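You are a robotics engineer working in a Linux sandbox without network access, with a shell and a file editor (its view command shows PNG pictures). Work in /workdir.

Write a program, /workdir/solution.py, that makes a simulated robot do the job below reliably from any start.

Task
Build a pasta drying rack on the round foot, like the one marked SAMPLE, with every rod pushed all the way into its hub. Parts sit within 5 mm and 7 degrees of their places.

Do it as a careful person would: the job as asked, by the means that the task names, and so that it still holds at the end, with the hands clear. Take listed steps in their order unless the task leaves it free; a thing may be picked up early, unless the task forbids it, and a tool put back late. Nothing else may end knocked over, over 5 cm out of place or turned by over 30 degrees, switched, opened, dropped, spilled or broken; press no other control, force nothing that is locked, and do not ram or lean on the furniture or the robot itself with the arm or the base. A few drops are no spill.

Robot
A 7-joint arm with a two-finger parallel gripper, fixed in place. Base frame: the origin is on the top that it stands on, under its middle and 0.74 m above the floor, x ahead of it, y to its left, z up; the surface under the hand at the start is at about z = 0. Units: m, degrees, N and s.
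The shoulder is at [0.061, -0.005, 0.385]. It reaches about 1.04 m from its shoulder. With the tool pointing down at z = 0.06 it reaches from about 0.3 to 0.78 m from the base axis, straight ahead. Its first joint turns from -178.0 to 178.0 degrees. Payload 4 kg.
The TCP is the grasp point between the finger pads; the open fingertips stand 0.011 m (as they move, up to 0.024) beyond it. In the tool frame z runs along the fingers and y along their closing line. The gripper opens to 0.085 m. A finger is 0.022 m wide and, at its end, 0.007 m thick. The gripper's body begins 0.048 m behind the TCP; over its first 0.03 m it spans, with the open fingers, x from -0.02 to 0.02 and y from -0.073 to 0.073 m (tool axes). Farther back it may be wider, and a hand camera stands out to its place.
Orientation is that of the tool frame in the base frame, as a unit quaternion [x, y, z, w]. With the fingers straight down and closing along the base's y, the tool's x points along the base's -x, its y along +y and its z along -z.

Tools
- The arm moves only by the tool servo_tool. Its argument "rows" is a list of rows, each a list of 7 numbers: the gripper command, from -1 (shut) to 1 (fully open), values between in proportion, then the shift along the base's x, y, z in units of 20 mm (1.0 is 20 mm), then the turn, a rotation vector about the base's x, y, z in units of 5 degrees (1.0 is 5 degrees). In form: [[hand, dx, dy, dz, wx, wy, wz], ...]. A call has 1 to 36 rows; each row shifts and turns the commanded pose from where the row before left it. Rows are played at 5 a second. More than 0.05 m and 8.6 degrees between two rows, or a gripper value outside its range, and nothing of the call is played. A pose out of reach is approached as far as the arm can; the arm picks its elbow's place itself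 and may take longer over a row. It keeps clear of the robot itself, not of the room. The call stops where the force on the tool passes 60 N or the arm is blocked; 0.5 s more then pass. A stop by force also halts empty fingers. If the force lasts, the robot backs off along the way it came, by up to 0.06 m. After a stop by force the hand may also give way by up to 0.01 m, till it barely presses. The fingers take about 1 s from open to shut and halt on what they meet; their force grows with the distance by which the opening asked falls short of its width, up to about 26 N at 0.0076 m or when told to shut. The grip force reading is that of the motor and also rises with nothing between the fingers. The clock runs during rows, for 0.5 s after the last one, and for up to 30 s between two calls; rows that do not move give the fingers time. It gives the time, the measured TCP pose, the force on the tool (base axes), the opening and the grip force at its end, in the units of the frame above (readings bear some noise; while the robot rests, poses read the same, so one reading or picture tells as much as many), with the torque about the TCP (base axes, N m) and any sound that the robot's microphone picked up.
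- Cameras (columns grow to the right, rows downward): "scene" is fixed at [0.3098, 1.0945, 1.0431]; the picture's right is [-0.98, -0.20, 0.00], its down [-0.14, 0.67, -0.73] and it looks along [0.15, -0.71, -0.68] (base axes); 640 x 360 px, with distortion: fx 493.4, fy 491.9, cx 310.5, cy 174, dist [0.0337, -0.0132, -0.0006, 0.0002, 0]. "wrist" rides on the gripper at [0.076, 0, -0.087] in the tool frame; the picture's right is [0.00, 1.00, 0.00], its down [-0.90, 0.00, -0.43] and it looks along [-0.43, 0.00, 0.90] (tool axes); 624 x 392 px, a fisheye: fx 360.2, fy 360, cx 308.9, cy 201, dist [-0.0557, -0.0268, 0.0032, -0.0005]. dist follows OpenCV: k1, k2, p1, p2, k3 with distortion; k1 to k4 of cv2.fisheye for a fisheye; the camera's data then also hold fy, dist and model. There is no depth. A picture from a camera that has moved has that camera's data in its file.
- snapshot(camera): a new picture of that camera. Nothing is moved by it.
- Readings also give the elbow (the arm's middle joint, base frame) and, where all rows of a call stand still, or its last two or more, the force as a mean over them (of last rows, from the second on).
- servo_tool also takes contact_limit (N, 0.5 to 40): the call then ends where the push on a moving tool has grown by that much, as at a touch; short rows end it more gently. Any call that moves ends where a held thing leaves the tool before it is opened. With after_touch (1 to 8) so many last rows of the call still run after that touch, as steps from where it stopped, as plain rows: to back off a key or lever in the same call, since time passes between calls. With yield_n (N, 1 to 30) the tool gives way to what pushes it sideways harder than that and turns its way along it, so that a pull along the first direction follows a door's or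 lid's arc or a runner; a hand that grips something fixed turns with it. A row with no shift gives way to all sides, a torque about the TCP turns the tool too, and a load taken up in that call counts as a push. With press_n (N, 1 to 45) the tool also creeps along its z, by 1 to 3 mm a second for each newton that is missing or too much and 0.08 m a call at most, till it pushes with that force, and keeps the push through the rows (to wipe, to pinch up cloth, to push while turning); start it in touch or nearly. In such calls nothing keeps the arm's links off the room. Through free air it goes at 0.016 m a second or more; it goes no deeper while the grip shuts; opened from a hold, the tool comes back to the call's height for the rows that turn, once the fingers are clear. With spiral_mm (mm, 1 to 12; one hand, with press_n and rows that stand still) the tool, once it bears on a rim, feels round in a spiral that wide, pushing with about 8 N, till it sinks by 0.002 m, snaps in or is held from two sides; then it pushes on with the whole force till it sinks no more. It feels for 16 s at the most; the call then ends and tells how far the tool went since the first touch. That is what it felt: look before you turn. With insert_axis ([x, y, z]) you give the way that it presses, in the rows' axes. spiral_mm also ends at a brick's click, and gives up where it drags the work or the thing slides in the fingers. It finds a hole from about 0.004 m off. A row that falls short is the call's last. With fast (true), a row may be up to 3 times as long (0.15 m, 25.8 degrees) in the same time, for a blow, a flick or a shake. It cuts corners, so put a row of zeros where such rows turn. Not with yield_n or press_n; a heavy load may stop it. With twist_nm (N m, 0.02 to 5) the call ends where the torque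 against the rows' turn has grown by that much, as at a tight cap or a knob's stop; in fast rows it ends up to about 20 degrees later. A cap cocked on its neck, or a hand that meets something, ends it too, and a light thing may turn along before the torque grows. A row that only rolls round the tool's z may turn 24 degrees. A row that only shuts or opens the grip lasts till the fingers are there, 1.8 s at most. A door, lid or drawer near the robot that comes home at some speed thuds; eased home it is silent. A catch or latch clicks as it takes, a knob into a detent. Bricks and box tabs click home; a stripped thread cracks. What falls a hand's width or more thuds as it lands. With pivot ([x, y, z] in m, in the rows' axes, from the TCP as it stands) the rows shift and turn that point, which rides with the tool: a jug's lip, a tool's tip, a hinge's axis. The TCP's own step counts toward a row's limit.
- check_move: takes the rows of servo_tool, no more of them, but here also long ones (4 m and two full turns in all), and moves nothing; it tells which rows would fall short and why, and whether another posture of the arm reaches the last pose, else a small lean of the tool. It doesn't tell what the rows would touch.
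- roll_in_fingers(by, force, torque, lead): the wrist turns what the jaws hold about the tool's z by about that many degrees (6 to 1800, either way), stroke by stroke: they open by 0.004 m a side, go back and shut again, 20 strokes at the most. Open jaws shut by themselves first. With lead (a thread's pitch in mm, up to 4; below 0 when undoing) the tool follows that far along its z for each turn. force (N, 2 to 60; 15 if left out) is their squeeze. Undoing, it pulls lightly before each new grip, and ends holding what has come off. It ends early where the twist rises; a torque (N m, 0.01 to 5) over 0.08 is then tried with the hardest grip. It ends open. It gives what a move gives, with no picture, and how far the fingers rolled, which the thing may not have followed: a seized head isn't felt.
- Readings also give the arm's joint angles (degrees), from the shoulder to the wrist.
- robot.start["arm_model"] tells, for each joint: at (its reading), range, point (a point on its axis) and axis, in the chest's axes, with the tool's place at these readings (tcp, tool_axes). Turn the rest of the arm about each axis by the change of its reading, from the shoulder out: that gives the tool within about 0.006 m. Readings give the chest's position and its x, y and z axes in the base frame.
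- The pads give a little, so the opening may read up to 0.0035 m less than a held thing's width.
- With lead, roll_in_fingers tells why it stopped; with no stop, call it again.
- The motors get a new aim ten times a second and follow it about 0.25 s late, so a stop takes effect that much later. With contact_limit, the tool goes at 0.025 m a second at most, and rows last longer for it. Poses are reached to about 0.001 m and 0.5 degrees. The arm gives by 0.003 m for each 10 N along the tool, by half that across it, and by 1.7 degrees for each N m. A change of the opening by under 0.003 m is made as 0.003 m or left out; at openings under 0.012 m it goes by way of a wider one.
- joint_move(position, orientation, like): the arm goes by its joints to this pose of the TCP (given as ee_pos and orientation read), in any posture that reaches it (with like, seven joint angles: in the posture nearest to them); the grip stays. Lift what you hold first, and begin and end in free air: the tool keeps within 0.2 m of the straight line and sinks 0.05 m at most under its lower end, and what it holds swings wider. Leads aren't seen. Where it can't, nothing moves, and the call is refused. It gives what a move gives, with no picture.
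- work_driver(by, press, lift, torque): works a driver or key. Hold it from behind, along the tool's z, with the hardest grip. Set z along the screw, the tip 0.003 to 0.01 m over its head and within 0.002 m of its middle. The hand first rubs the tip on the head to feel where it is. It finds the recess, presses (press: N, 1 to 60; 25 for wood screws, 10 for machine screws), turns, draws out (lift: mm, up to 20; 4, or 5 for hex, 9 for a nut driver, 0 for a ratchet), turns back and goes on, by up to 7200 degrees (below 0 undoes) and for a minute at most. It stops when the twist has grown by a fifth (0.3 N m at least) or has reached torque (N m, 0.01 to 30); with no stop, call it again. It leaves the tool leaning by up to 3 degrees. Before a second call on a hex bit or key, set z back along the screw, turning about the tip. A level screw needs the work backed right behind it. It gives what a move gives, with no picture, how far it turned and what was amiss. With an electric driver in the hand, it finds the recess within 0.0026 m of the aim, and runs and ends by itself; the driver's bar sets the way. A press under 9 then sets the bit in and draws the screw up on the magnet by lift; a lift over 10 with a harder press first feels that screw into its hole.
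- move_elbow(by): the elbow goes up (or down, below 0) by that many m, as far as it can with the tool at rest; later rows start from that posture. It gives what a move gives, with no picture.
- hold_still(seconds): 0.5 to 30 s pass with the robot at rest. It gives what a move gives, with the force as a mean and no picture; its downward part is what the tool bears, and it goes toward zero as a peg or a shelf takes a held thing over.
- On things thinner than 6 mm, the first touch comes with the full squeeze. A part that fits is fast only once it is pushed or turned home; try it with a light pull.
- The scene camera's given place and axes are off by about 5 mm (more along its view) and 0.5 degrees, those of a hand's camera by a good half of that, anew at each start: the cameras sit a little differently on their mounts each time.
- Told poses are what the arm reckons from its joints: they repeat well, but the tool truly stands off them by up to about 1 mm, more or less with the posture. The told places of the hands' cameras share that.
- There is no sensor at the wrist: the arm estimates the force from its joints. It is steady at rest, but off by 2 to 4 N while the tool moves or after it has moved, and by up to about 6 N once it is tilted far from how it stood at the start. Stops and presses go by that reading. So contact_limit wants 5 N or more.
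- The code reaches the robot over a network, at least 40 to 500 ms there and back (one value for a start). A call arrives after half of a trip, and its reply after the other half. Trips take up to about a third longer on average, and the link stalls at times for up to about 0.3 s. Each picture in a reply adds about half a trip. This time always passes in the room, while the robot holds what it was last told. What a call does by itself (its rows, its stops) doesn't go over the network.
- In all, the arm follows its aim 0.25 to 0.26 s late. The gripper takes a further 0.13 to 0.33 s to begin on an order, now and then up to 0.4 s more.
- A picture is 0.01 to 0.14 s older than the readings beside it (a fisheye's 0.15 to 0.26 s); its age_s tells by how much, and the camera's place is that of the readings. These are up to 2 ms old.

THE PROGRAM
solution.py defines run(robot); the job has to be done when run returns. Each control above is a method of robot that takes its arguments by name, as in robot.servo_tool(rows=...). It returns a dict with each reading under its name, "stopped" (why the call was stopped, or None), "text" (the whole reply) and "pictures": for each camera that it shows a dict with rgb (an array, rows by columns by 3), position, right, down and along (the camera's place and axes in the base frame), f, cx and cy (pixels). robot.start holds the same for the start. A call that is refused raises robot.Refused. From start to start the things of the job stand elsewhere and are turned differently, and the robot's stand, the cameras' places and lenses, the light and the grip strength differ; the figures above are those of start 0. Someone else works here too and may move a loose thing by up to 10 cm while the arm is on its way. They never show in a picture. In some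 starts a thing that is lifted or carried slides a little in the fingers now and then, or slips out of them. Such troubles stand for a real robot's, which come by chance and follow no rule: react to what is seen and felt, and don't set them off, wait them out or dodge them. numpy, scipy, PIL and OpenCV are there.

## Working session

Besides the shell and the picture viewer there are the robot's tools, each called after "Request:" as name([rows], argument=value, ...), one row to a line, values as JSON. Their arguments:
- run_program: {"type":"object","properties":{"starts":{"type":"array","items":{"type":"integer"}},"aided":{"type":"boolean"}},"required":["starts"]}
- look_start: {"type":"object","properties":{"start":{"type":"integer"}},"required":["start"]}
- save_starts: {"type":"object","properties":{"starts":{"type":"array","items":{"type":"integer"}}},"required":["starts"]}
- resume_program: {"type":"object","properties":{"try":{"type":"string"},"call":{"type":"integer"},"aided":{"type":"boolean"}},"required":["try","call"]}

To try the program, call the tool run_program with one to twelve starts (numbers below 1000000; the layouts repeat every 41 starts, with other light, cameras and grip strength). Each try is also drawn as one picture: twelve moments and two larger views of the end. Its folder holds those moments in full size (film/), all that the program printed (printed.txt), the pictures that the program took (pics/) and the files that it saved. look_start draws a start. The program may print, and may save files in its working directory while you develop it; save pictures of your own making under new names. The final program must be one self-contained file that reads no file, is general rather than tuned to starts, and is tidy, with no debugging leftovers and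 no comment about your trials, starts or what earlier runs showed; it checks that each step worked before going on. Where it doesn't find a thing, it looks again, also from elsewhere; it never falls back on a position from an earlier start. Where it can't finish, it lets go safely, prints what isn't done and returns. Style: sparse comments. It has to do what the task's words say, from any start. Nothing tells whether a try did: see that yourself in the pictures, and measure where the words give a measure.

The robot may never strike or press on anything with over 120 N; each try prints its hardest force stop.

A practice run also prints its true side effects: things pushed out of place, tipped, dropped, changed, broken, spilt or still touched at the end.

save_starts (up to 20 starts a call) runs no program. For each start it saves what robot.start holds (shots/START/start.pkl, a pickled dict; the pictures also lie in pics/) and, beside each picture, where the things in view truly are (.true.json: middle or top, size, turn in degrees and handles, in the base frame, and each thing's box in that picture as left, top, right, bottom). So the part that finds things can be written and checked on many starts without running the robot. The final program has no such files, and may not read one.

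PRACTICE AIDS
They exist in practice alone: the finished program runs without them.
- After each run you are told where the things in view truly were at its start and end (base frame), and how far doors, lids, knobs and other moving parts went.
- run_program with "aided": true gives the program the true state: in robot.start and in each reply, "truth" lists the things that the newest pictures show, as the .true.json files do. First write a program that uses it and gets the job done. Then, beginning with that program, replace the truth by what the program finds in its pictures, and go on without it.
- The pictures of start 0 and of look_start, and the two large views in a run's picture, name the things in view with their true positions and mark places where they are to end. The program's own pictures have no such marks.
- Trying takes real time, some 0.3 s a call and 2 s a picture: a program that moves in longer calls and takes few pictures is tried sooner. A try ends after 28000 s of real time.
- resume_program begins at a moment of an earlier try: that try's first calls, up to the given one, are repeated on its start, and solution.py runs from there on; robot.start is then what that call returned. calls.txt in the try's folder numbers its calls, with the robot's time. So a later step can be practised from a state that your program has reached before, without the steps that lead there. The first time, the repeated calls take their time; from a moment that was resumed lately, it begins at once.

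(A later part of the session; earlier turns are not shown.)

```bash
mkdir -p /workdir/src; cd /workdir; cat > src/p1_base.py <<'E'
"""Builds the pasta drying rack: post, three hubs with four rods each, and the knob.

A pose is (x, y, z, heading, pitch, roll). Heading is where the camera's side of the hand
faces, pitch tips the fingers that way, and roll leans the hand about the heading.
"""
import itertools

import cv2
import numpy as np
from scipy import ndimage
from scipy.spatial.transform import Rotation as Rot

UP = np.array([0., 0., 1.])
FLIP = np.diag([1., -1., -1.])

PEG_HALF, PEG_H = 0.008, 0.015
RADIUS = {'foot': 0.082, 'post': 0.020, 'hub': 0.028, 'knob': 0.016}
HEIGHT = {'foot': 0.024, 'post': 0.150, 'hub': 0.046, 'knob': 0.046}
PEG_TURN = {'foot': 0., 'post': 0., 'hub': 30., 'knob': 0.}
SHAFT_R = 0.014
ROD_R, ROD_HALF, CRADLE_Z, SLOT_GAP = 0.006, 0.080, 0.018, 0.032
HOLE_Z, HOLE_END = 0.0295, 0.008


class Trouble(Exception):
    """A step could not be done."""


def unit(v):
    return v / np.linalg.norm(v, axis=-1, keepdims=True)


def dot(a, b):
    return np.sum(a * b, axis=-1)


def toward(degrees):
    a = np.radians(degrees)
    return np.stack([np.cos(a), np.sin(a), 0 * a], -1)


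def bearing(v):
    return np.degrees(np.arctan2(v[..., 1], v[..., 0]))


def flat(v):
    return np.hypot(v[..., 0], v[..., 1])


def wrap(a, period=360.):
    return (a + period / 2) % period - period / 2


def at(p, z):
    return np.array([p[0], p[1], z])


def spin(rotvec):
    return Rot.from_rotvec(rotvec, degrees=True).as_matrix()


def grid(*axes):
    return np.array(list(itertools.product(*axes)), float)
E
cat > src/p3_kin.py <<'E'


# ---------------------------------------------------------------- reach and clearance

SHOULDER = np.array([0.06, 0., 0.385])
UPPER_ARM, FOREARM, HAND = 0.4208, 0.3143, 0.3095
HAND_BALLS = np.array(
    [[0, 0, -z, 0.042] for z in (0.095, 0.13, 0.165, 0.2)] + [[0, 0, -0.25, 0.062], [0, 0, -0.31, 0.065]]
    + [[-0.043, 0, -0.105, 0.025], [0.078, 0, -0.1, 0.025], [0, 0, -0.06, 0.022]]
    + [b for k in (-1, 1) for b in ([0.062, k * 0.028, -0.155, 0.027], [0, k * 0.047, -0.058, 0.025])])
MAST = [-0.052, 0.182, 0.1, -0.052, 0.182, 1.0, 0.032]
STAND = [[0.06, 0, 0.1, 0.06, 0, 0.42, 0.048]] + [[x, -0.11, 0.087, x, 0.205, 0.087, 0.02] for x in (0.109, 0.07, 0.03)]


def frames(poses):
    s = np.asarray(poses, float)
    angles = np.stack([s[..., 3], s[..., 5], -s[..., 4]], -1).reshape(-1, 3)
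    return (Rot.from_euler('ZXY', angles, degrees=True).as_matrix() @ FLIP).reshape(s.shape[:-1] + (3, 3))


def azimuth(p):
    return bearing(p[..., :3] - SHOULDER)


def poses_at(point, angles):
    poses = np.c_[np.broadcast_to(point, (len(angles), 3)), angles]
    poses[:, 3] = azimuth(poses) + wrap(poses[:, 3] - azimuth(poses))
    return poses


def moved(poses, by):
    poses = np.array(poses, float)
    poses[..., :3] += by
    return poses


def backed(poses, distance):
    return moved(poses, -distance * frames(poses)[..., 2])


def tip_depth(opening):
    return np.interp(opening, [0.015, 0.026, 0.04, 0.056, 0.085], [0.0244, 0.0239, 0.0225, 0.0197, 0.011])


def hand_balls(opening, load=()):
    y, z = opening / 2, tip_depth(opening)
    fingers = [[0, k * (y + dy), z - dz, r] for k in (-1, 1)
               for dy, dz, r in ((0.002, 0.009, 0.011), (0.005, 0.028, 0.013), (0.014, 0.05, 0.017))]
    return np.vstack([HAND_BALLS, fingers, np.reshape(load, (-1, 4))])


def posture(poses):
    """Elbow, wrist and strain (1 is a joint's limit) with the elbow up."""
    R = frames(poses)
    x, z = R[..., 0], R[..., 2]
    wrist = poses[:, :3] - HAND * z
    v = wrist - SHOULDER
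    out, span = unit(v * [1, 1, 0]), np.linalg.norm(v, axis=1)
    bent = np.arccos(np.clip((span ** 2 - UPPER_ARM ** 2 - FOREARM ** 2) / (2 * UPPER_ARM * FOREARM), -1, 1))
    lift = np.arctan2(flat(v), v[:, 2]) - np.arctan2(FOREARM * np.sin(bent), UPPER_ARM + FOREARM * np.cos(bent))
    elbow = SHOULDER + UPPER_ARM * (np.sin(lift)[:, None] * out + np.cos(lift)[:, None] * UP)
    fore = unit(wrist - elbow)
    nod = np.degrees(np.arctan2(dot(z, np.cross(np.cross(UP, out), fore)), dot(z, fore)))
    kink = np.degrees(np.arccos(np.clip(dot(z, fore), -1, 1)))
    turn = poses[:, 3] - azimuth(poses)
    twist = turn + wrap(np.degrees(np.arctan2(dot(np.cross(x, fore), z), dot(x, fore))) - turn)
    strain = np.max([(span - 0.66) / 0.06, (0.31 - span) / 0.052, (28 - nod) / 20, (kink - 95) / 18,
                     (np.abs(twist) - 130) / 60, (0.17 - flat(v)) / 0.06, 0 * span], 0)
    return elbow, wrist, strain


def segment_gaps(points, bars):
    a, d = bars[:, :3], bars[:, 3:6] - bars[:, :3]
    length = dot(d, d) + 1e-12
    along = points @ d.T - dot(a, d)
    t = np.clip(along / length, 0, 1)
    square = dot(points, points)[..., None] - 2 * points @ a.T + dot(a, a) - 2 * t * along + t * t * length
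    return np.sqrt(np.maximum(square, 0)) - bars[:, 6]


class Room:
    """Obstacles: bars (end, end, radius) and upright drums (x, y, radius, bottom, top)."""

    def __init__(self, bars=(), drums=()):
        self.bars = np.array([MAST] + list(bars) + STAND, float)
        self.drums = np.array([[0, 0, 9., -1., 0.]] + list(drums), float)

    def gaps(self, balls, bars=slice(None)):
        p, d = balls[..., :3], self.drums
        side = flat(p[..., None, :2] - d[:, :2]) - d[:, 2]
        over = np.maximum(d[:, 3] - p[..., 2:], p[..., 2:] - d[:, 4])
        drums = np.hypot(np.maximum(side, 0), np.maximum(over, 0)) + np.minimum(np.maximum(side, over), 0)
        return np.minimum(drums.min(-1), segment_gaps(p, self.bars[bars]).min(-1)) - balls[..., 3]

    def check(self, poses, balls):
        """Clearance and strain of each pose."""
        elbow, wrist, strain = posture(poses)
        hand = poses[:, None, :3] + balls[:, :3] @ frames(poses).transpose(0, 2, 1)
        hand = np.dstack([hand, np.broadcast_to(balls[:, 3], hand.shape[:2])])
        t = np.array([0, 0.25, 0.5, 0.75])[:, None]
        arm = np.hstack([elbow[:, None] + t * (end - elbow)[:, None] for end in (wrist, SHOULDER)])
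        arm = np.dstack([arm, np.full(arm.shape[:2], 0.052)])
        return np.minimum(self.gaps(hand).min(1), self.gaps(arm, slice(-len(STAND))).min(1)), strain

    def cost(self, poses, balls):
        gap, strain = self.check(poses, balls)
        cost = 2 * strain ** 2 + 3 * np.clip(1 - gap / 0.035, 0, 1) ** 2
        return np.where((gap > 0.006) & (strain < 1), cost, np.inf)

    def route(self, start, goal, balls):
        """Legs of poses from start to goal that stay in reach and clear of everything."""
        ends = np.array([start, goal])
        end_gap, end_strain = self.check(ends, balls)
        a, b = polar(ends)
        rng, n = np.random.default_rng(0), 1500
        vias = np.tile([a, a, b, b], (n, 1, 1))
        wild = rng.choice([0, 0.5, 1, 2], (n, 2, 1))
        vias[:, 1:3, :2] += wild * rng.normal(size=(n, 2, 2)) * [8, 0.05]
        vias[:, 1:3, 2] += rng.random((n, 2)) ** 0.7 * np.maximum(0.52 - vias[:, 1:3, 2], 0)
        vias[::2, 1:3, 2] = rng.uniform(max(a[2], b[2]), max(a[2], b[2], 0.52), (n // 2, 1))
        vias[:, 1:3, 3:] += (wild > 0.7) * rng.random((n, 2, 1)) * ([b - a, a - b] * np.ones(6))[:, 3:]
        vias[:, 1:3, 5] *= rng.choice([0, 1], (n, 2))
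        vias[0] = a, a, b, b
        order = np.argsort(steps(vias[:, :-1], vias[:, 1:]).sum(1), kind='stable')
        for margin, tries in ((0.04, 500), (0.025, n), (0.01, n)):
            for way in vias[order[:tries]]:
                legs = [cartesian(np.linspace(u, v, int(2 * k) + 2))
                        for u, v, k in zip(way, way[1:], steps(way[:-1], way[1:])) if k > 0]
                path = np.vstack([ends[:1]] + legs)
                away = np.linalg.norm(path[:, None, :3] - ends[:, :3], axis=2)
                need = np.minimum(margin, (end_gap + 0.1 * away).min(1)) - 0.004
                limit = np.maximum(0.97, (end_strain + 0.05 - 2 * away).max(1))
                if np.all(posture(path)[2] < limit) and np.all(self.check(path, balls)[0] > need):
                    return [leg[1:] for leg in legs]
        raise Trouble('found no free way for the arm')


def polar(poses):
    az = azimuth(poses)
    return np.c_[az, flat(poses[:, :3] - SHOULDER), poses[:, 2], poses[:, 3] - az, poses[:, 4:]]


def cartesian(s):
    p = SHOULDER + toward(s[:, 0]) * s[:, 1:2]
    return np.c_[p[:, :2], s[:, 2], s[:, 3] + s[:, 0], s[:, 4:]]


def steps(u, v):
    """Rows needed between polar poses."""
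    d = v - u
    arc = np.radians(d[..., 0]) * np.maximum(u[..., 1], v[..., 1])
    shift = np.sqrt(arc ** 2 + d[..., 1] ** 2 + d[..., 2] ** 2)
    turn = np.sqrt((np.abs(d[..., 3]) + np.abs(d[..., 0]) / 2) ** 2 + d[..., 4] ** 2 + d[..., 5] ** 2)
    return np.hypot(shift / 0.04, np.maximum(turn, np.abs(d[..., 0] + d[..., 3])) / 7.5)
E
cat > src/p4_arm.py <<'E'


# ---------------------------------------------------------------- the arm

class Arm:
    """Moves the hand and keeps track of the pose that it was last told."""

    def __init__(self, robot):
        self.robot = robot
        self.read(robot.start)
        self.opening = 0. if self.reading['finger_force'] > 8 else min(self.width, 0.085)
        self.pose = np.r_[self.p, azimuth(self.p), 0, 0]
        self.settle()

    def read(self, reading):
        self.reading = reading
        self.p = np.array(reading['ee_pos'], float)
        self.R = Rot.from_quat(reading['orientation']).as_matrix()
        self.width = reading['grip_width']
        self.lift = reading['force'][2]

    def settle(self):
        heading, roll, pitch = Rot.from_matrix(self.R @ FLIP).as_euler('ZXY', degrees=True)
        self.pose = np.r_[self.p, self.pose[3] + wrap(heading - self.pose[3]), -pitch, roll]
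        self.aim_p, self.aim_R = self.p.copy(), self.R.copy()

    def play(self, poses, rest=0, **options):
        """Plays one row for each pose; tells whether the hand got to the last."""
        poses = np.vstack([poses] + [poses[-1]] * rest)
        p = np.vstack([self.aim_p, poses[:, :3]])
        R = np.concatenate([[self.aim_R], frames(poses)])
        turns = Rot.from_matrix(R[1:] @ R[:-1].transpose(0, 2, 1)).as_rotvec(degrees=True)
        hand = np.full(len(poses), np.clip(self.opening / 0.0425 - 1, -1, 1))
        rows = np.c_[hand, np.diff(p, axis=0) / 0.02, turns / 5].round(6)
        for i in range(0, len(rows), 36):
            self.read(self.robot.servo_tool(rows=rows[i:i + 36].tolist(), **options))
            k = min(i + 36, len(rows))
            self.pose, self.aim_p, self.aim_R = poses[k - 1], p[k], R[k]
            miss = Rot.from_matrix(self.R @ R[k].T).as_rotvec(degrees=True)
            if self.reading['stopped'] or np.linalg.norm(self.p - p[k]) > 0.012 or np.linalg.norm(miss) > 3:
                self.settle()
                return False
        if rest and not options:
            self.aim_p = self.aim_p + 0.3 * (self.p - self.aim_p)
            self.aim_R = spin(0.3 * miss) @ self.aim_R
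        return True

    def line(self, goal, step=0.02, rest=0, **options):
        goal = np.array(goal, float)
        goal[3] = self.pose[3] + wrap(goal[3] - self.pose[3])
        d = goal - self.pose
        n = int(max(np.linalg.norm(d[:3]) / step, np.abs(d[3:]).sum() / 6)) + 1
        return self.play(np.linspace(self.pose, goal, n + 1)[1:], rest, **options)

    def follow(self, legs, rest=2):
        poses = [np.vstack([leg[::-2][::-1], leg[-1]]) for leg in legs]
        return not poses or self.play(np.vstack(poses), rest - 1)

    def grip(self, opening):
        self.opening = opening
        hand = float(np.clip(opening / 0.0425 - 1, -1, 1))
        self.read(self.robot.servo_tool(rows=[[hand, 0, 0, 0, 0, 0, 0]]))
        return self.width

    def unwind(self, pose):
        """Goes to the pose by the joints, ending with the elbow up and the wrist untwisted."""
        quat = Rot.from_matrix(frames(pose)).as_quat()
        like = [float(azimuth(pose)), 0, 0, 100, 0, 60, 0]
        self.read(self.robot.joint_move(position=pose[:3].tolist(), orientation=quat.tolist(), like=like))
        self.pose = pose
        self.settle()
E
cat > dev/collect.py <<'E'

import pickle
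def run(robot):
    a = Arm(robot); T = robot.start['truth']
    def snap(name):
        o = robot.snapshot(camera='wrist'); d = dict(o['pictures']['wrist']); d.update(p=a.p, R=a.R, w=a.width, q=a.reading['joint angles'], truth=T)
        pickle.dump(d, open(name + '.pkl', 'wb'))
        print(name, a.reading['time_s'], ((a.p - a.pose[:3]) * 1e3).round(1), a.reading['joint angles'], a.reading['stopped'])
    a.line(moved(a.pose, UP * (0.46 - a.p[2])), 0.04)
    azs = [-65, -27, 10, 47, 85]
    P = cartesian(np.array([[z, 0.40, 0.47, 0, 25, 0] for z in azs], float))
    a.unwind(cartesian(np.array([[np.clip(azimuth(a.p), -65, 70), 0.40, 0.47, 0, 25, 0]]))[0])
    print(a.reading['joint angles'], a.reading['time_s'])
    room = Room(); B = hand_balls(0.085)
    for i, p in enumerate(P):
        a.follow(room.route(a.pose, p, B)); snap(f'sv{i}')
    drums = [[*t['centre'][:2], t['size'][0] / 2, 0, t['size'][2]] for t in T if 'rod' not in t['name']]
    room = Room(drums=drums)
    def look(pt, hs, d, name):
        G = poses_at(pt, grid(hs, range(-30, 31, 10), range(-30, 31, 10))); H = backed(G, d)
        c = room.cost(H, B) + (G[:, 4] ** 2 + G[:, 5] ** 2) / 400
        if not np.isfinite(c.min()): print('no', name); return
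        t = time.time(); r = room.route(a.pose, H[c.argmin()], B); print('route', round(time.time() - t, 2), H[c.argmin()].round(2))
        a.follow(r); snap(name)
    f = at([t for t in T if 'foot' in t['name']][0]['centre'], 0.03); az = azimuth(f)
    for i, (h, d) in enumerate([(0, 0.21), (90, 0.21), (90, 0.08), (0, 0.08), (-90, 0.08), (-90, 0.21)]):
        look(f, [az + h], d, f'ft{i}')
    h = min([t for t in T if 'hub' in t['name']], key=lambda t: flat(np.array(t['centre']) - f))
    look(at(h['centre'], 0.0715), h['yaw'] + 30 + np.arange(4) * 90, 0.06, 'hub')
    r = [t for t in T if 'rod' in t['name'] and azimuth(np.array(t['centre'])) > az]
    r = min(r, key=lambda t: flat(np.array(t['centre']) - f))
    y = az + wrap(r['yaw'] + 90 - az, 180)
    look(at(r['centre'], 0.032) + 0.024 * toward(y), [y], 0.07, 'rod')
E
(cat src/p1_base.py src/p3_kin.py src/p4_arm.py; echo "import time"; cat dev/collect.py) > solution.py; python -c "import solution"
```

```text
(no output)
```

Request:
run_program(starts=[0,39], aided=true)

```text
start 0: the program ran to its end; ended at 55 s after 28 calls; force stops 0; side effects: none; picture: runs/015_start0/film.png
truly, at the start (base frame, m): round rack foot middle [0.569, 0.084, 0.02], turned 127.0 degrees; rack post middle [0.799, 0.087, 0.083], turned -57.0 degrees; rack hub middle [0.163, 0.368, 0.031], turned -126.0 degrees; drying rod middle [0.807, -0.126, 0.018], turned 127.0 degrees; drying rod middle [0.789, -0.102, 0.018], turned 127.0 degrees; drying rod middle [0.769, -0.076, 0.018], turned 127.0 degrees; drying rod middle [0.75, -0.05, 0.018], turned 127.0 degrees; rack hub middle [0.218, 0.081, 0.031], turned 21.0 degrees; drying rod middle [0.731, -0.025, 0.018], turned 127.0 degrees; drying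 rod middle [0.712, 0.001, 0.018], turned 127.0 degrees; drying rod middle [0.383, 0.25, 0.018], turned 133.0 degrees; drying rod middle [0.362, 0.274, 0.018], turned 133.0 degrees; rack hub middle [0.402, 0.132, 0.031], turned 47.0 degrees; drying rod middle [0.34, 0.297, 0.018], turned 133.0 degrees; drying rod middle [0.318, 0.32, 0.018], turned 133.0 degrees; drying rod middle [0.296, 0.344, 0.018], turned 133.0 degrees
truly, at the end (base frame, m): round rack foot middle [0.569, 0.084, 0.02], turned 127.0 degrees; rack post middle [0.799, 0.087, 0.083], turned -57.0 degrees; rack hub middle [0.163, 0.368, 0.031], turned -126.0 degrees; drying rod middle [0.807, -0.126, 0.018], turned 127.0 degrees; drying rod middle [0.789, -0.102, 0.018], turned 127.0 degrees; drying rod middle [0.769, -0.076, 0.018], turned 127.0 degrees; drying rod middle [0.75, -0.05, 0.018], turned 127.0 degrees; rack hub middle [0.218, 0.081, 0.031], turned 21.0 degrees; drying rod middle [0.731, -0.025, 0.018], turned 127.0 degrees; drying rod middle [0.712, 0.001, 0.018], turned 127.0 degrees; drying rod middle [0.383, 0.25, 0.018], turned 133.0 degrees; drying rod middle [0.362, 0.274, 0.018], turned 133.0 degrees; rack hub middle [0.402, 0.132, 0.031], turned 47.0 degrees; drying rod middle [0.34, 0.297, 0.018], turned 133.0 degrees; drying rod middle [0.318, 0.32, 0.018], turned 133.0 degrees; drying rod middle [0.296, 0.344, 0.018], turned 133.0 degrees
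[-12.0, -5.5, -0.1, 105.2, -0.3, 55.4, 0.5] 10.4
sv0 13.8 [-0.3  0.1  0.1] [-35.7, -7.2, 25.7, 106.3, 5.5, 55.1, -5.2] None
sv1 16.8 [ 0.3 -0.1  0.2] [-18.2, -5.8, 7.9, 105.4, 1.6, 55.4, -1.3] None
sv2 19.8 [-0.3  0.1 -0.2] [-0.9, -5.3, -9.7, 104.9, -1.3, 55.5, 1.4] None
sv3 22.8 [-0.3  0.6 -0.1] [16.1, -5.5, -26.9, 104.6, -5.1, 55.4, 5.4] None
sv4 26.3 [-0.2 -0.4  0.2] [37.9, -6.3, -40.7, 104.2, -7.9, 55.9, 8.7] None
route 0.0 [0.57 0.08 0.24 9.37 0.   0.  ]
ft0 32.3 [ 0.  -0.7 -0.8] [5.5, 37.2, -6.1, 86.2, 4.5, 56.8, -3.3] None
route 0.0 [5.700e-01 8.000e-02 2.400e-01 9.937e+01 0.000e+00 0.000e+00]
ft1 36.1 [ 0.7 -0.2 -0.1] [-8.0, 40.6, -29.2, 85.5, 21.5, 59.5, 72.8] None
route 0.0 [5.700e-01 8.000e-02 1.100e-01 9.937e+01 0.000e+00 0.000e+00]
ft2 38.1 [-0.1 -0.1 -0.7] [-4.9, 51.7, -23.7, 91.4, 27.5, 42.6, 68.3] None
route 0.0 [0.57 0.08 0.11 9.37 0.   0.  ]
ft3 42.0 [ 0.4 -0.3 -0.2] [8.5, 48.9, -0.9, 91.5, 0.5, 39.9, -0.1] None
route 0.0 [ 5.700e-01  8.000e-02  1.100e-01 -8.063e+01  0.000e+00  0.000e+00]
ft4 45.8 [ 0.  -0.6  0. ] [22.9, 50.1, 22.7, 92.7, -26.0, 42.5, -68.7] None
route 0.0 [ 5.700e-01  8.000e-02  2.400e-01 -8.063e+01  0.000e+00  0.000e+00]
ft5 47.8 [-0.2  0.5  0.5] [25.9, 38.5, 27.8, 87.1, -19.8, 59.2, -73.7] None
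route 0.0 [  0.4    0.13   0.13 -13.     0.     0.  ]
hub 51.2 [ 0.3 -0.2  0.1] [24.5, 35.0, 5.2, 121.5, -7.8, 23.9, -26.0] None
route 0.0 [ 0.4   0.27  0.1  43.    0.    0.  ]
rod 54.3 [-0.1  0.1 -0.5] [33.8, 43.8, -6.1, 109.1, 9.5, 27.8, -3.7] None

start 39: the program ran to its end; ended at 57 s after 28 calls; force stops 0; side effects: none; picture: runs/015_start39/film.png
truly, at the start (base frame, m): round rack foot middle [0.23, 0.168, 0.02], turned 12.0 degrees; rack post middle [0.5, 0.342, 0.083], turned 29.0 degrees; rack hub middle [0.47, 0.107, 0.031], turned 120.0 degrees; drying rod middle [0.755, 0.05, 0.018], turned 143.0 degrees; drying rod middle [0.731, 0.068, 0.018], turned 143.0 degrees; drying rod middle [0.705, 0.087, 0.018], turned 143.0 degrees; drying rod middle [0.68, 0.106, 0.018], turned 143.0 degrees; rack hub middle [0.307, 0.327, 0.031], turned 75.0 degrees; drying rod middle [0.654, 0.125, 0.018], turned 143.0 degrees; drying rod middle [0.628, 0.144, 0.018], turned 143.0 degrees; drying rod middle [0.263, 0.43, 0.018], turned 139.0 degrees; drying rod middle [0.239, 0.451, 0.018], turned 139.0 degrees; rack hub middle [0.381, 0.387, 0.031], turned 107.0 degrees; drying rod middle [0.215, 0.472, 0.018], turned 139.0 degrees; drying rod middle [0.19, 0.493, 0.018], turned 139.0 degrees; drying rod middle [0.166, 0.514, 0.018], turned 139.0 degrees
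truly, at the end (base frame, m): round rack foot middle [0.23, 0.168, 0.02], turned 12.0 degrees; rack post middle [0.5, 0.342, 0.083], turned 29.0 degrees; rack hub middle [0.47, 0.107, 0.031], turned 120.0 degrees; drying rod middle [0.755, 0.05, 0.018], turned 143.0 degrees; drying rod middle [0.731, 0.068, 0.018], turned 143.0 degrees; drying rod middle [0.705, 0.087, 0.018], turned 143.0 degrees; drying rod middle [0.68, 0.106, 0.018], turned 143.0 degrees; rack hub middle [0.307, 0.327, 0.031], turned 75.0 degrees; drying rod middle [0.654, 0.125, 0.018], turned 143.0 degrees; drying rod middle [0.628, 0.144, 0.018], turned 143.0 degrees; drying rod middle [0.263, 0.43, 0.018], turned 139.0 degrees; drying rod middle [0.239, 0.451, 0.018], turned 139.0 degrees; rack hub middle [0.381, 0.387, 0.031], turned 107.0 degrees; drying rod middle [0.215, 0.472, 0.018], turned 139.0 degrees; drying rod middle [0.19, 0.493, 0.018], turned 139.0 degrees; drying rod middle [0.166, 0.514, 0.018], turned 139.0 degrees
[68.8, -5.4, -0.9, 105.2, -0.2, 55.4, 0.4] 7.2
sv0 14.7 [0.4 0.3 1.4] [9.3, -16.7, 57.4, 106.6, 23.4, 59.1, -22.7] None
sv1 17.8 [0.3 1.1 0.5] [29.8, -11.0, 47.0, 106.7, 14.1, 56.3, -13.6] None
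sv2 20.9 [0.1 0.  0.4] [43.4, -7.2, 29.2, 105.9, 6.4, 55.7, -6.3] None
sv3 24.0 [-0.2 -0.2  1.1] [61.7, -6.3, 13.3, 105.7, 2.3, 55.3, -2.0] None
sv4 27.2 [0.3 0.  0. ] [76.1, -5.4, -7.7, 105.0, -1.3, 55.4, 1.7] None
route 0.0 [  0.26   0.19   0.24  44.66 -10.     0.  ]
ft0 31.0 [-0.1  0.4  0.1] [56.4, 18.0, 14.8, 123.1, -5.3, 49.5, 6.5] None
route 0.0 [  0.26   0.19   0.24 134.66   0.    10.  ]
ft1 34.9 [ 0.4 -0.   0.1] [40.4, 18.2, -4.9, 122.5, 1.8, 49.4, 88.1] None
route 0.0 [2.4000e-01 1.8000e-01 1.1000e-01 1.3466e+02 0.0000e+00 1.0000e+01]
ft2 37.1 [ 0.3 -0.4  0.1] [42.5, 36.6, -2.4, 133.1, 4.0, 20.4, 86.1] None
route 0.0 [  0.24   0.18   0.11  44.66 -10.     0.  ]
ft3 41.0 [0.1 0.2 0.3] [59.6, 37.6, 20.5, 133.6, -30.4, 24.1, 32.1] None
route 0.0 [  0.24   0.18   0.11 -45.34   0.   -10.  ]
ft4 44.9 [ 0.   0.  -0.4] [76.0, 43.5, 44.3, 134.6, -54.1, 34.8, -32.1] None
route 0.0 [  0.26   0.19   0.24 -45.34   0.   -10.  ]
ft5 47.1 [ 0.3 -0.5 -0. ] [92.5, 28.8, 65.9, 124.3, -27.9, 56.8, -54.2] None
route 0.0 [  0.31   0.33   0.13 105.     0.     0.  ]
hub 52.8 [-0.2  0.3  0.6] [57.7, 37.9, 6.9, 113.4, -8.4, 29.4, 60.0] None
route 0.0 [ 0.28  0.45  0.1  49.    0.    0.  ]
rod 56.3 [-0.2  0.5 -0.3] [78.0, 49.7, 22.8, 96.1, -27.3, 40.0, 7.9] None
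```

```bash
cd /workdir; sed -i "s/^        print(name, a.reading.*/        a.reading['stopped'] and print(name, a.reading['stopped'])/; s/; print('route'.*//; s/^    print(a.reading\['joint.*//" dev/collect.py; (cat src/p1_base.py src/p3_kin.py src/p4_arm.py; echo "import time"; cat dev/collect.py) > solution.py; python - <<'E'
import pickle,numpy as np,cv2
ims=[]
for n in range(40):
    im=pickle.load(open(f'shots/{n}/start.pkl','rb'))['pictures']['wrist']['rgb'][:,:,::-1]
    im=cv2.resize(im,(240,150),interpolation=cv2.INTER_AREA); cv2.putText(im,str(n),(3,18),0,0.6,(0,255,255),2); ims.append(im)
cv2.imwrite('pics/a.png',np.vstack([np.hstack(ims[k:k+8]) for k in range(0,40,8)]))
E
```

```text
(no output)
```

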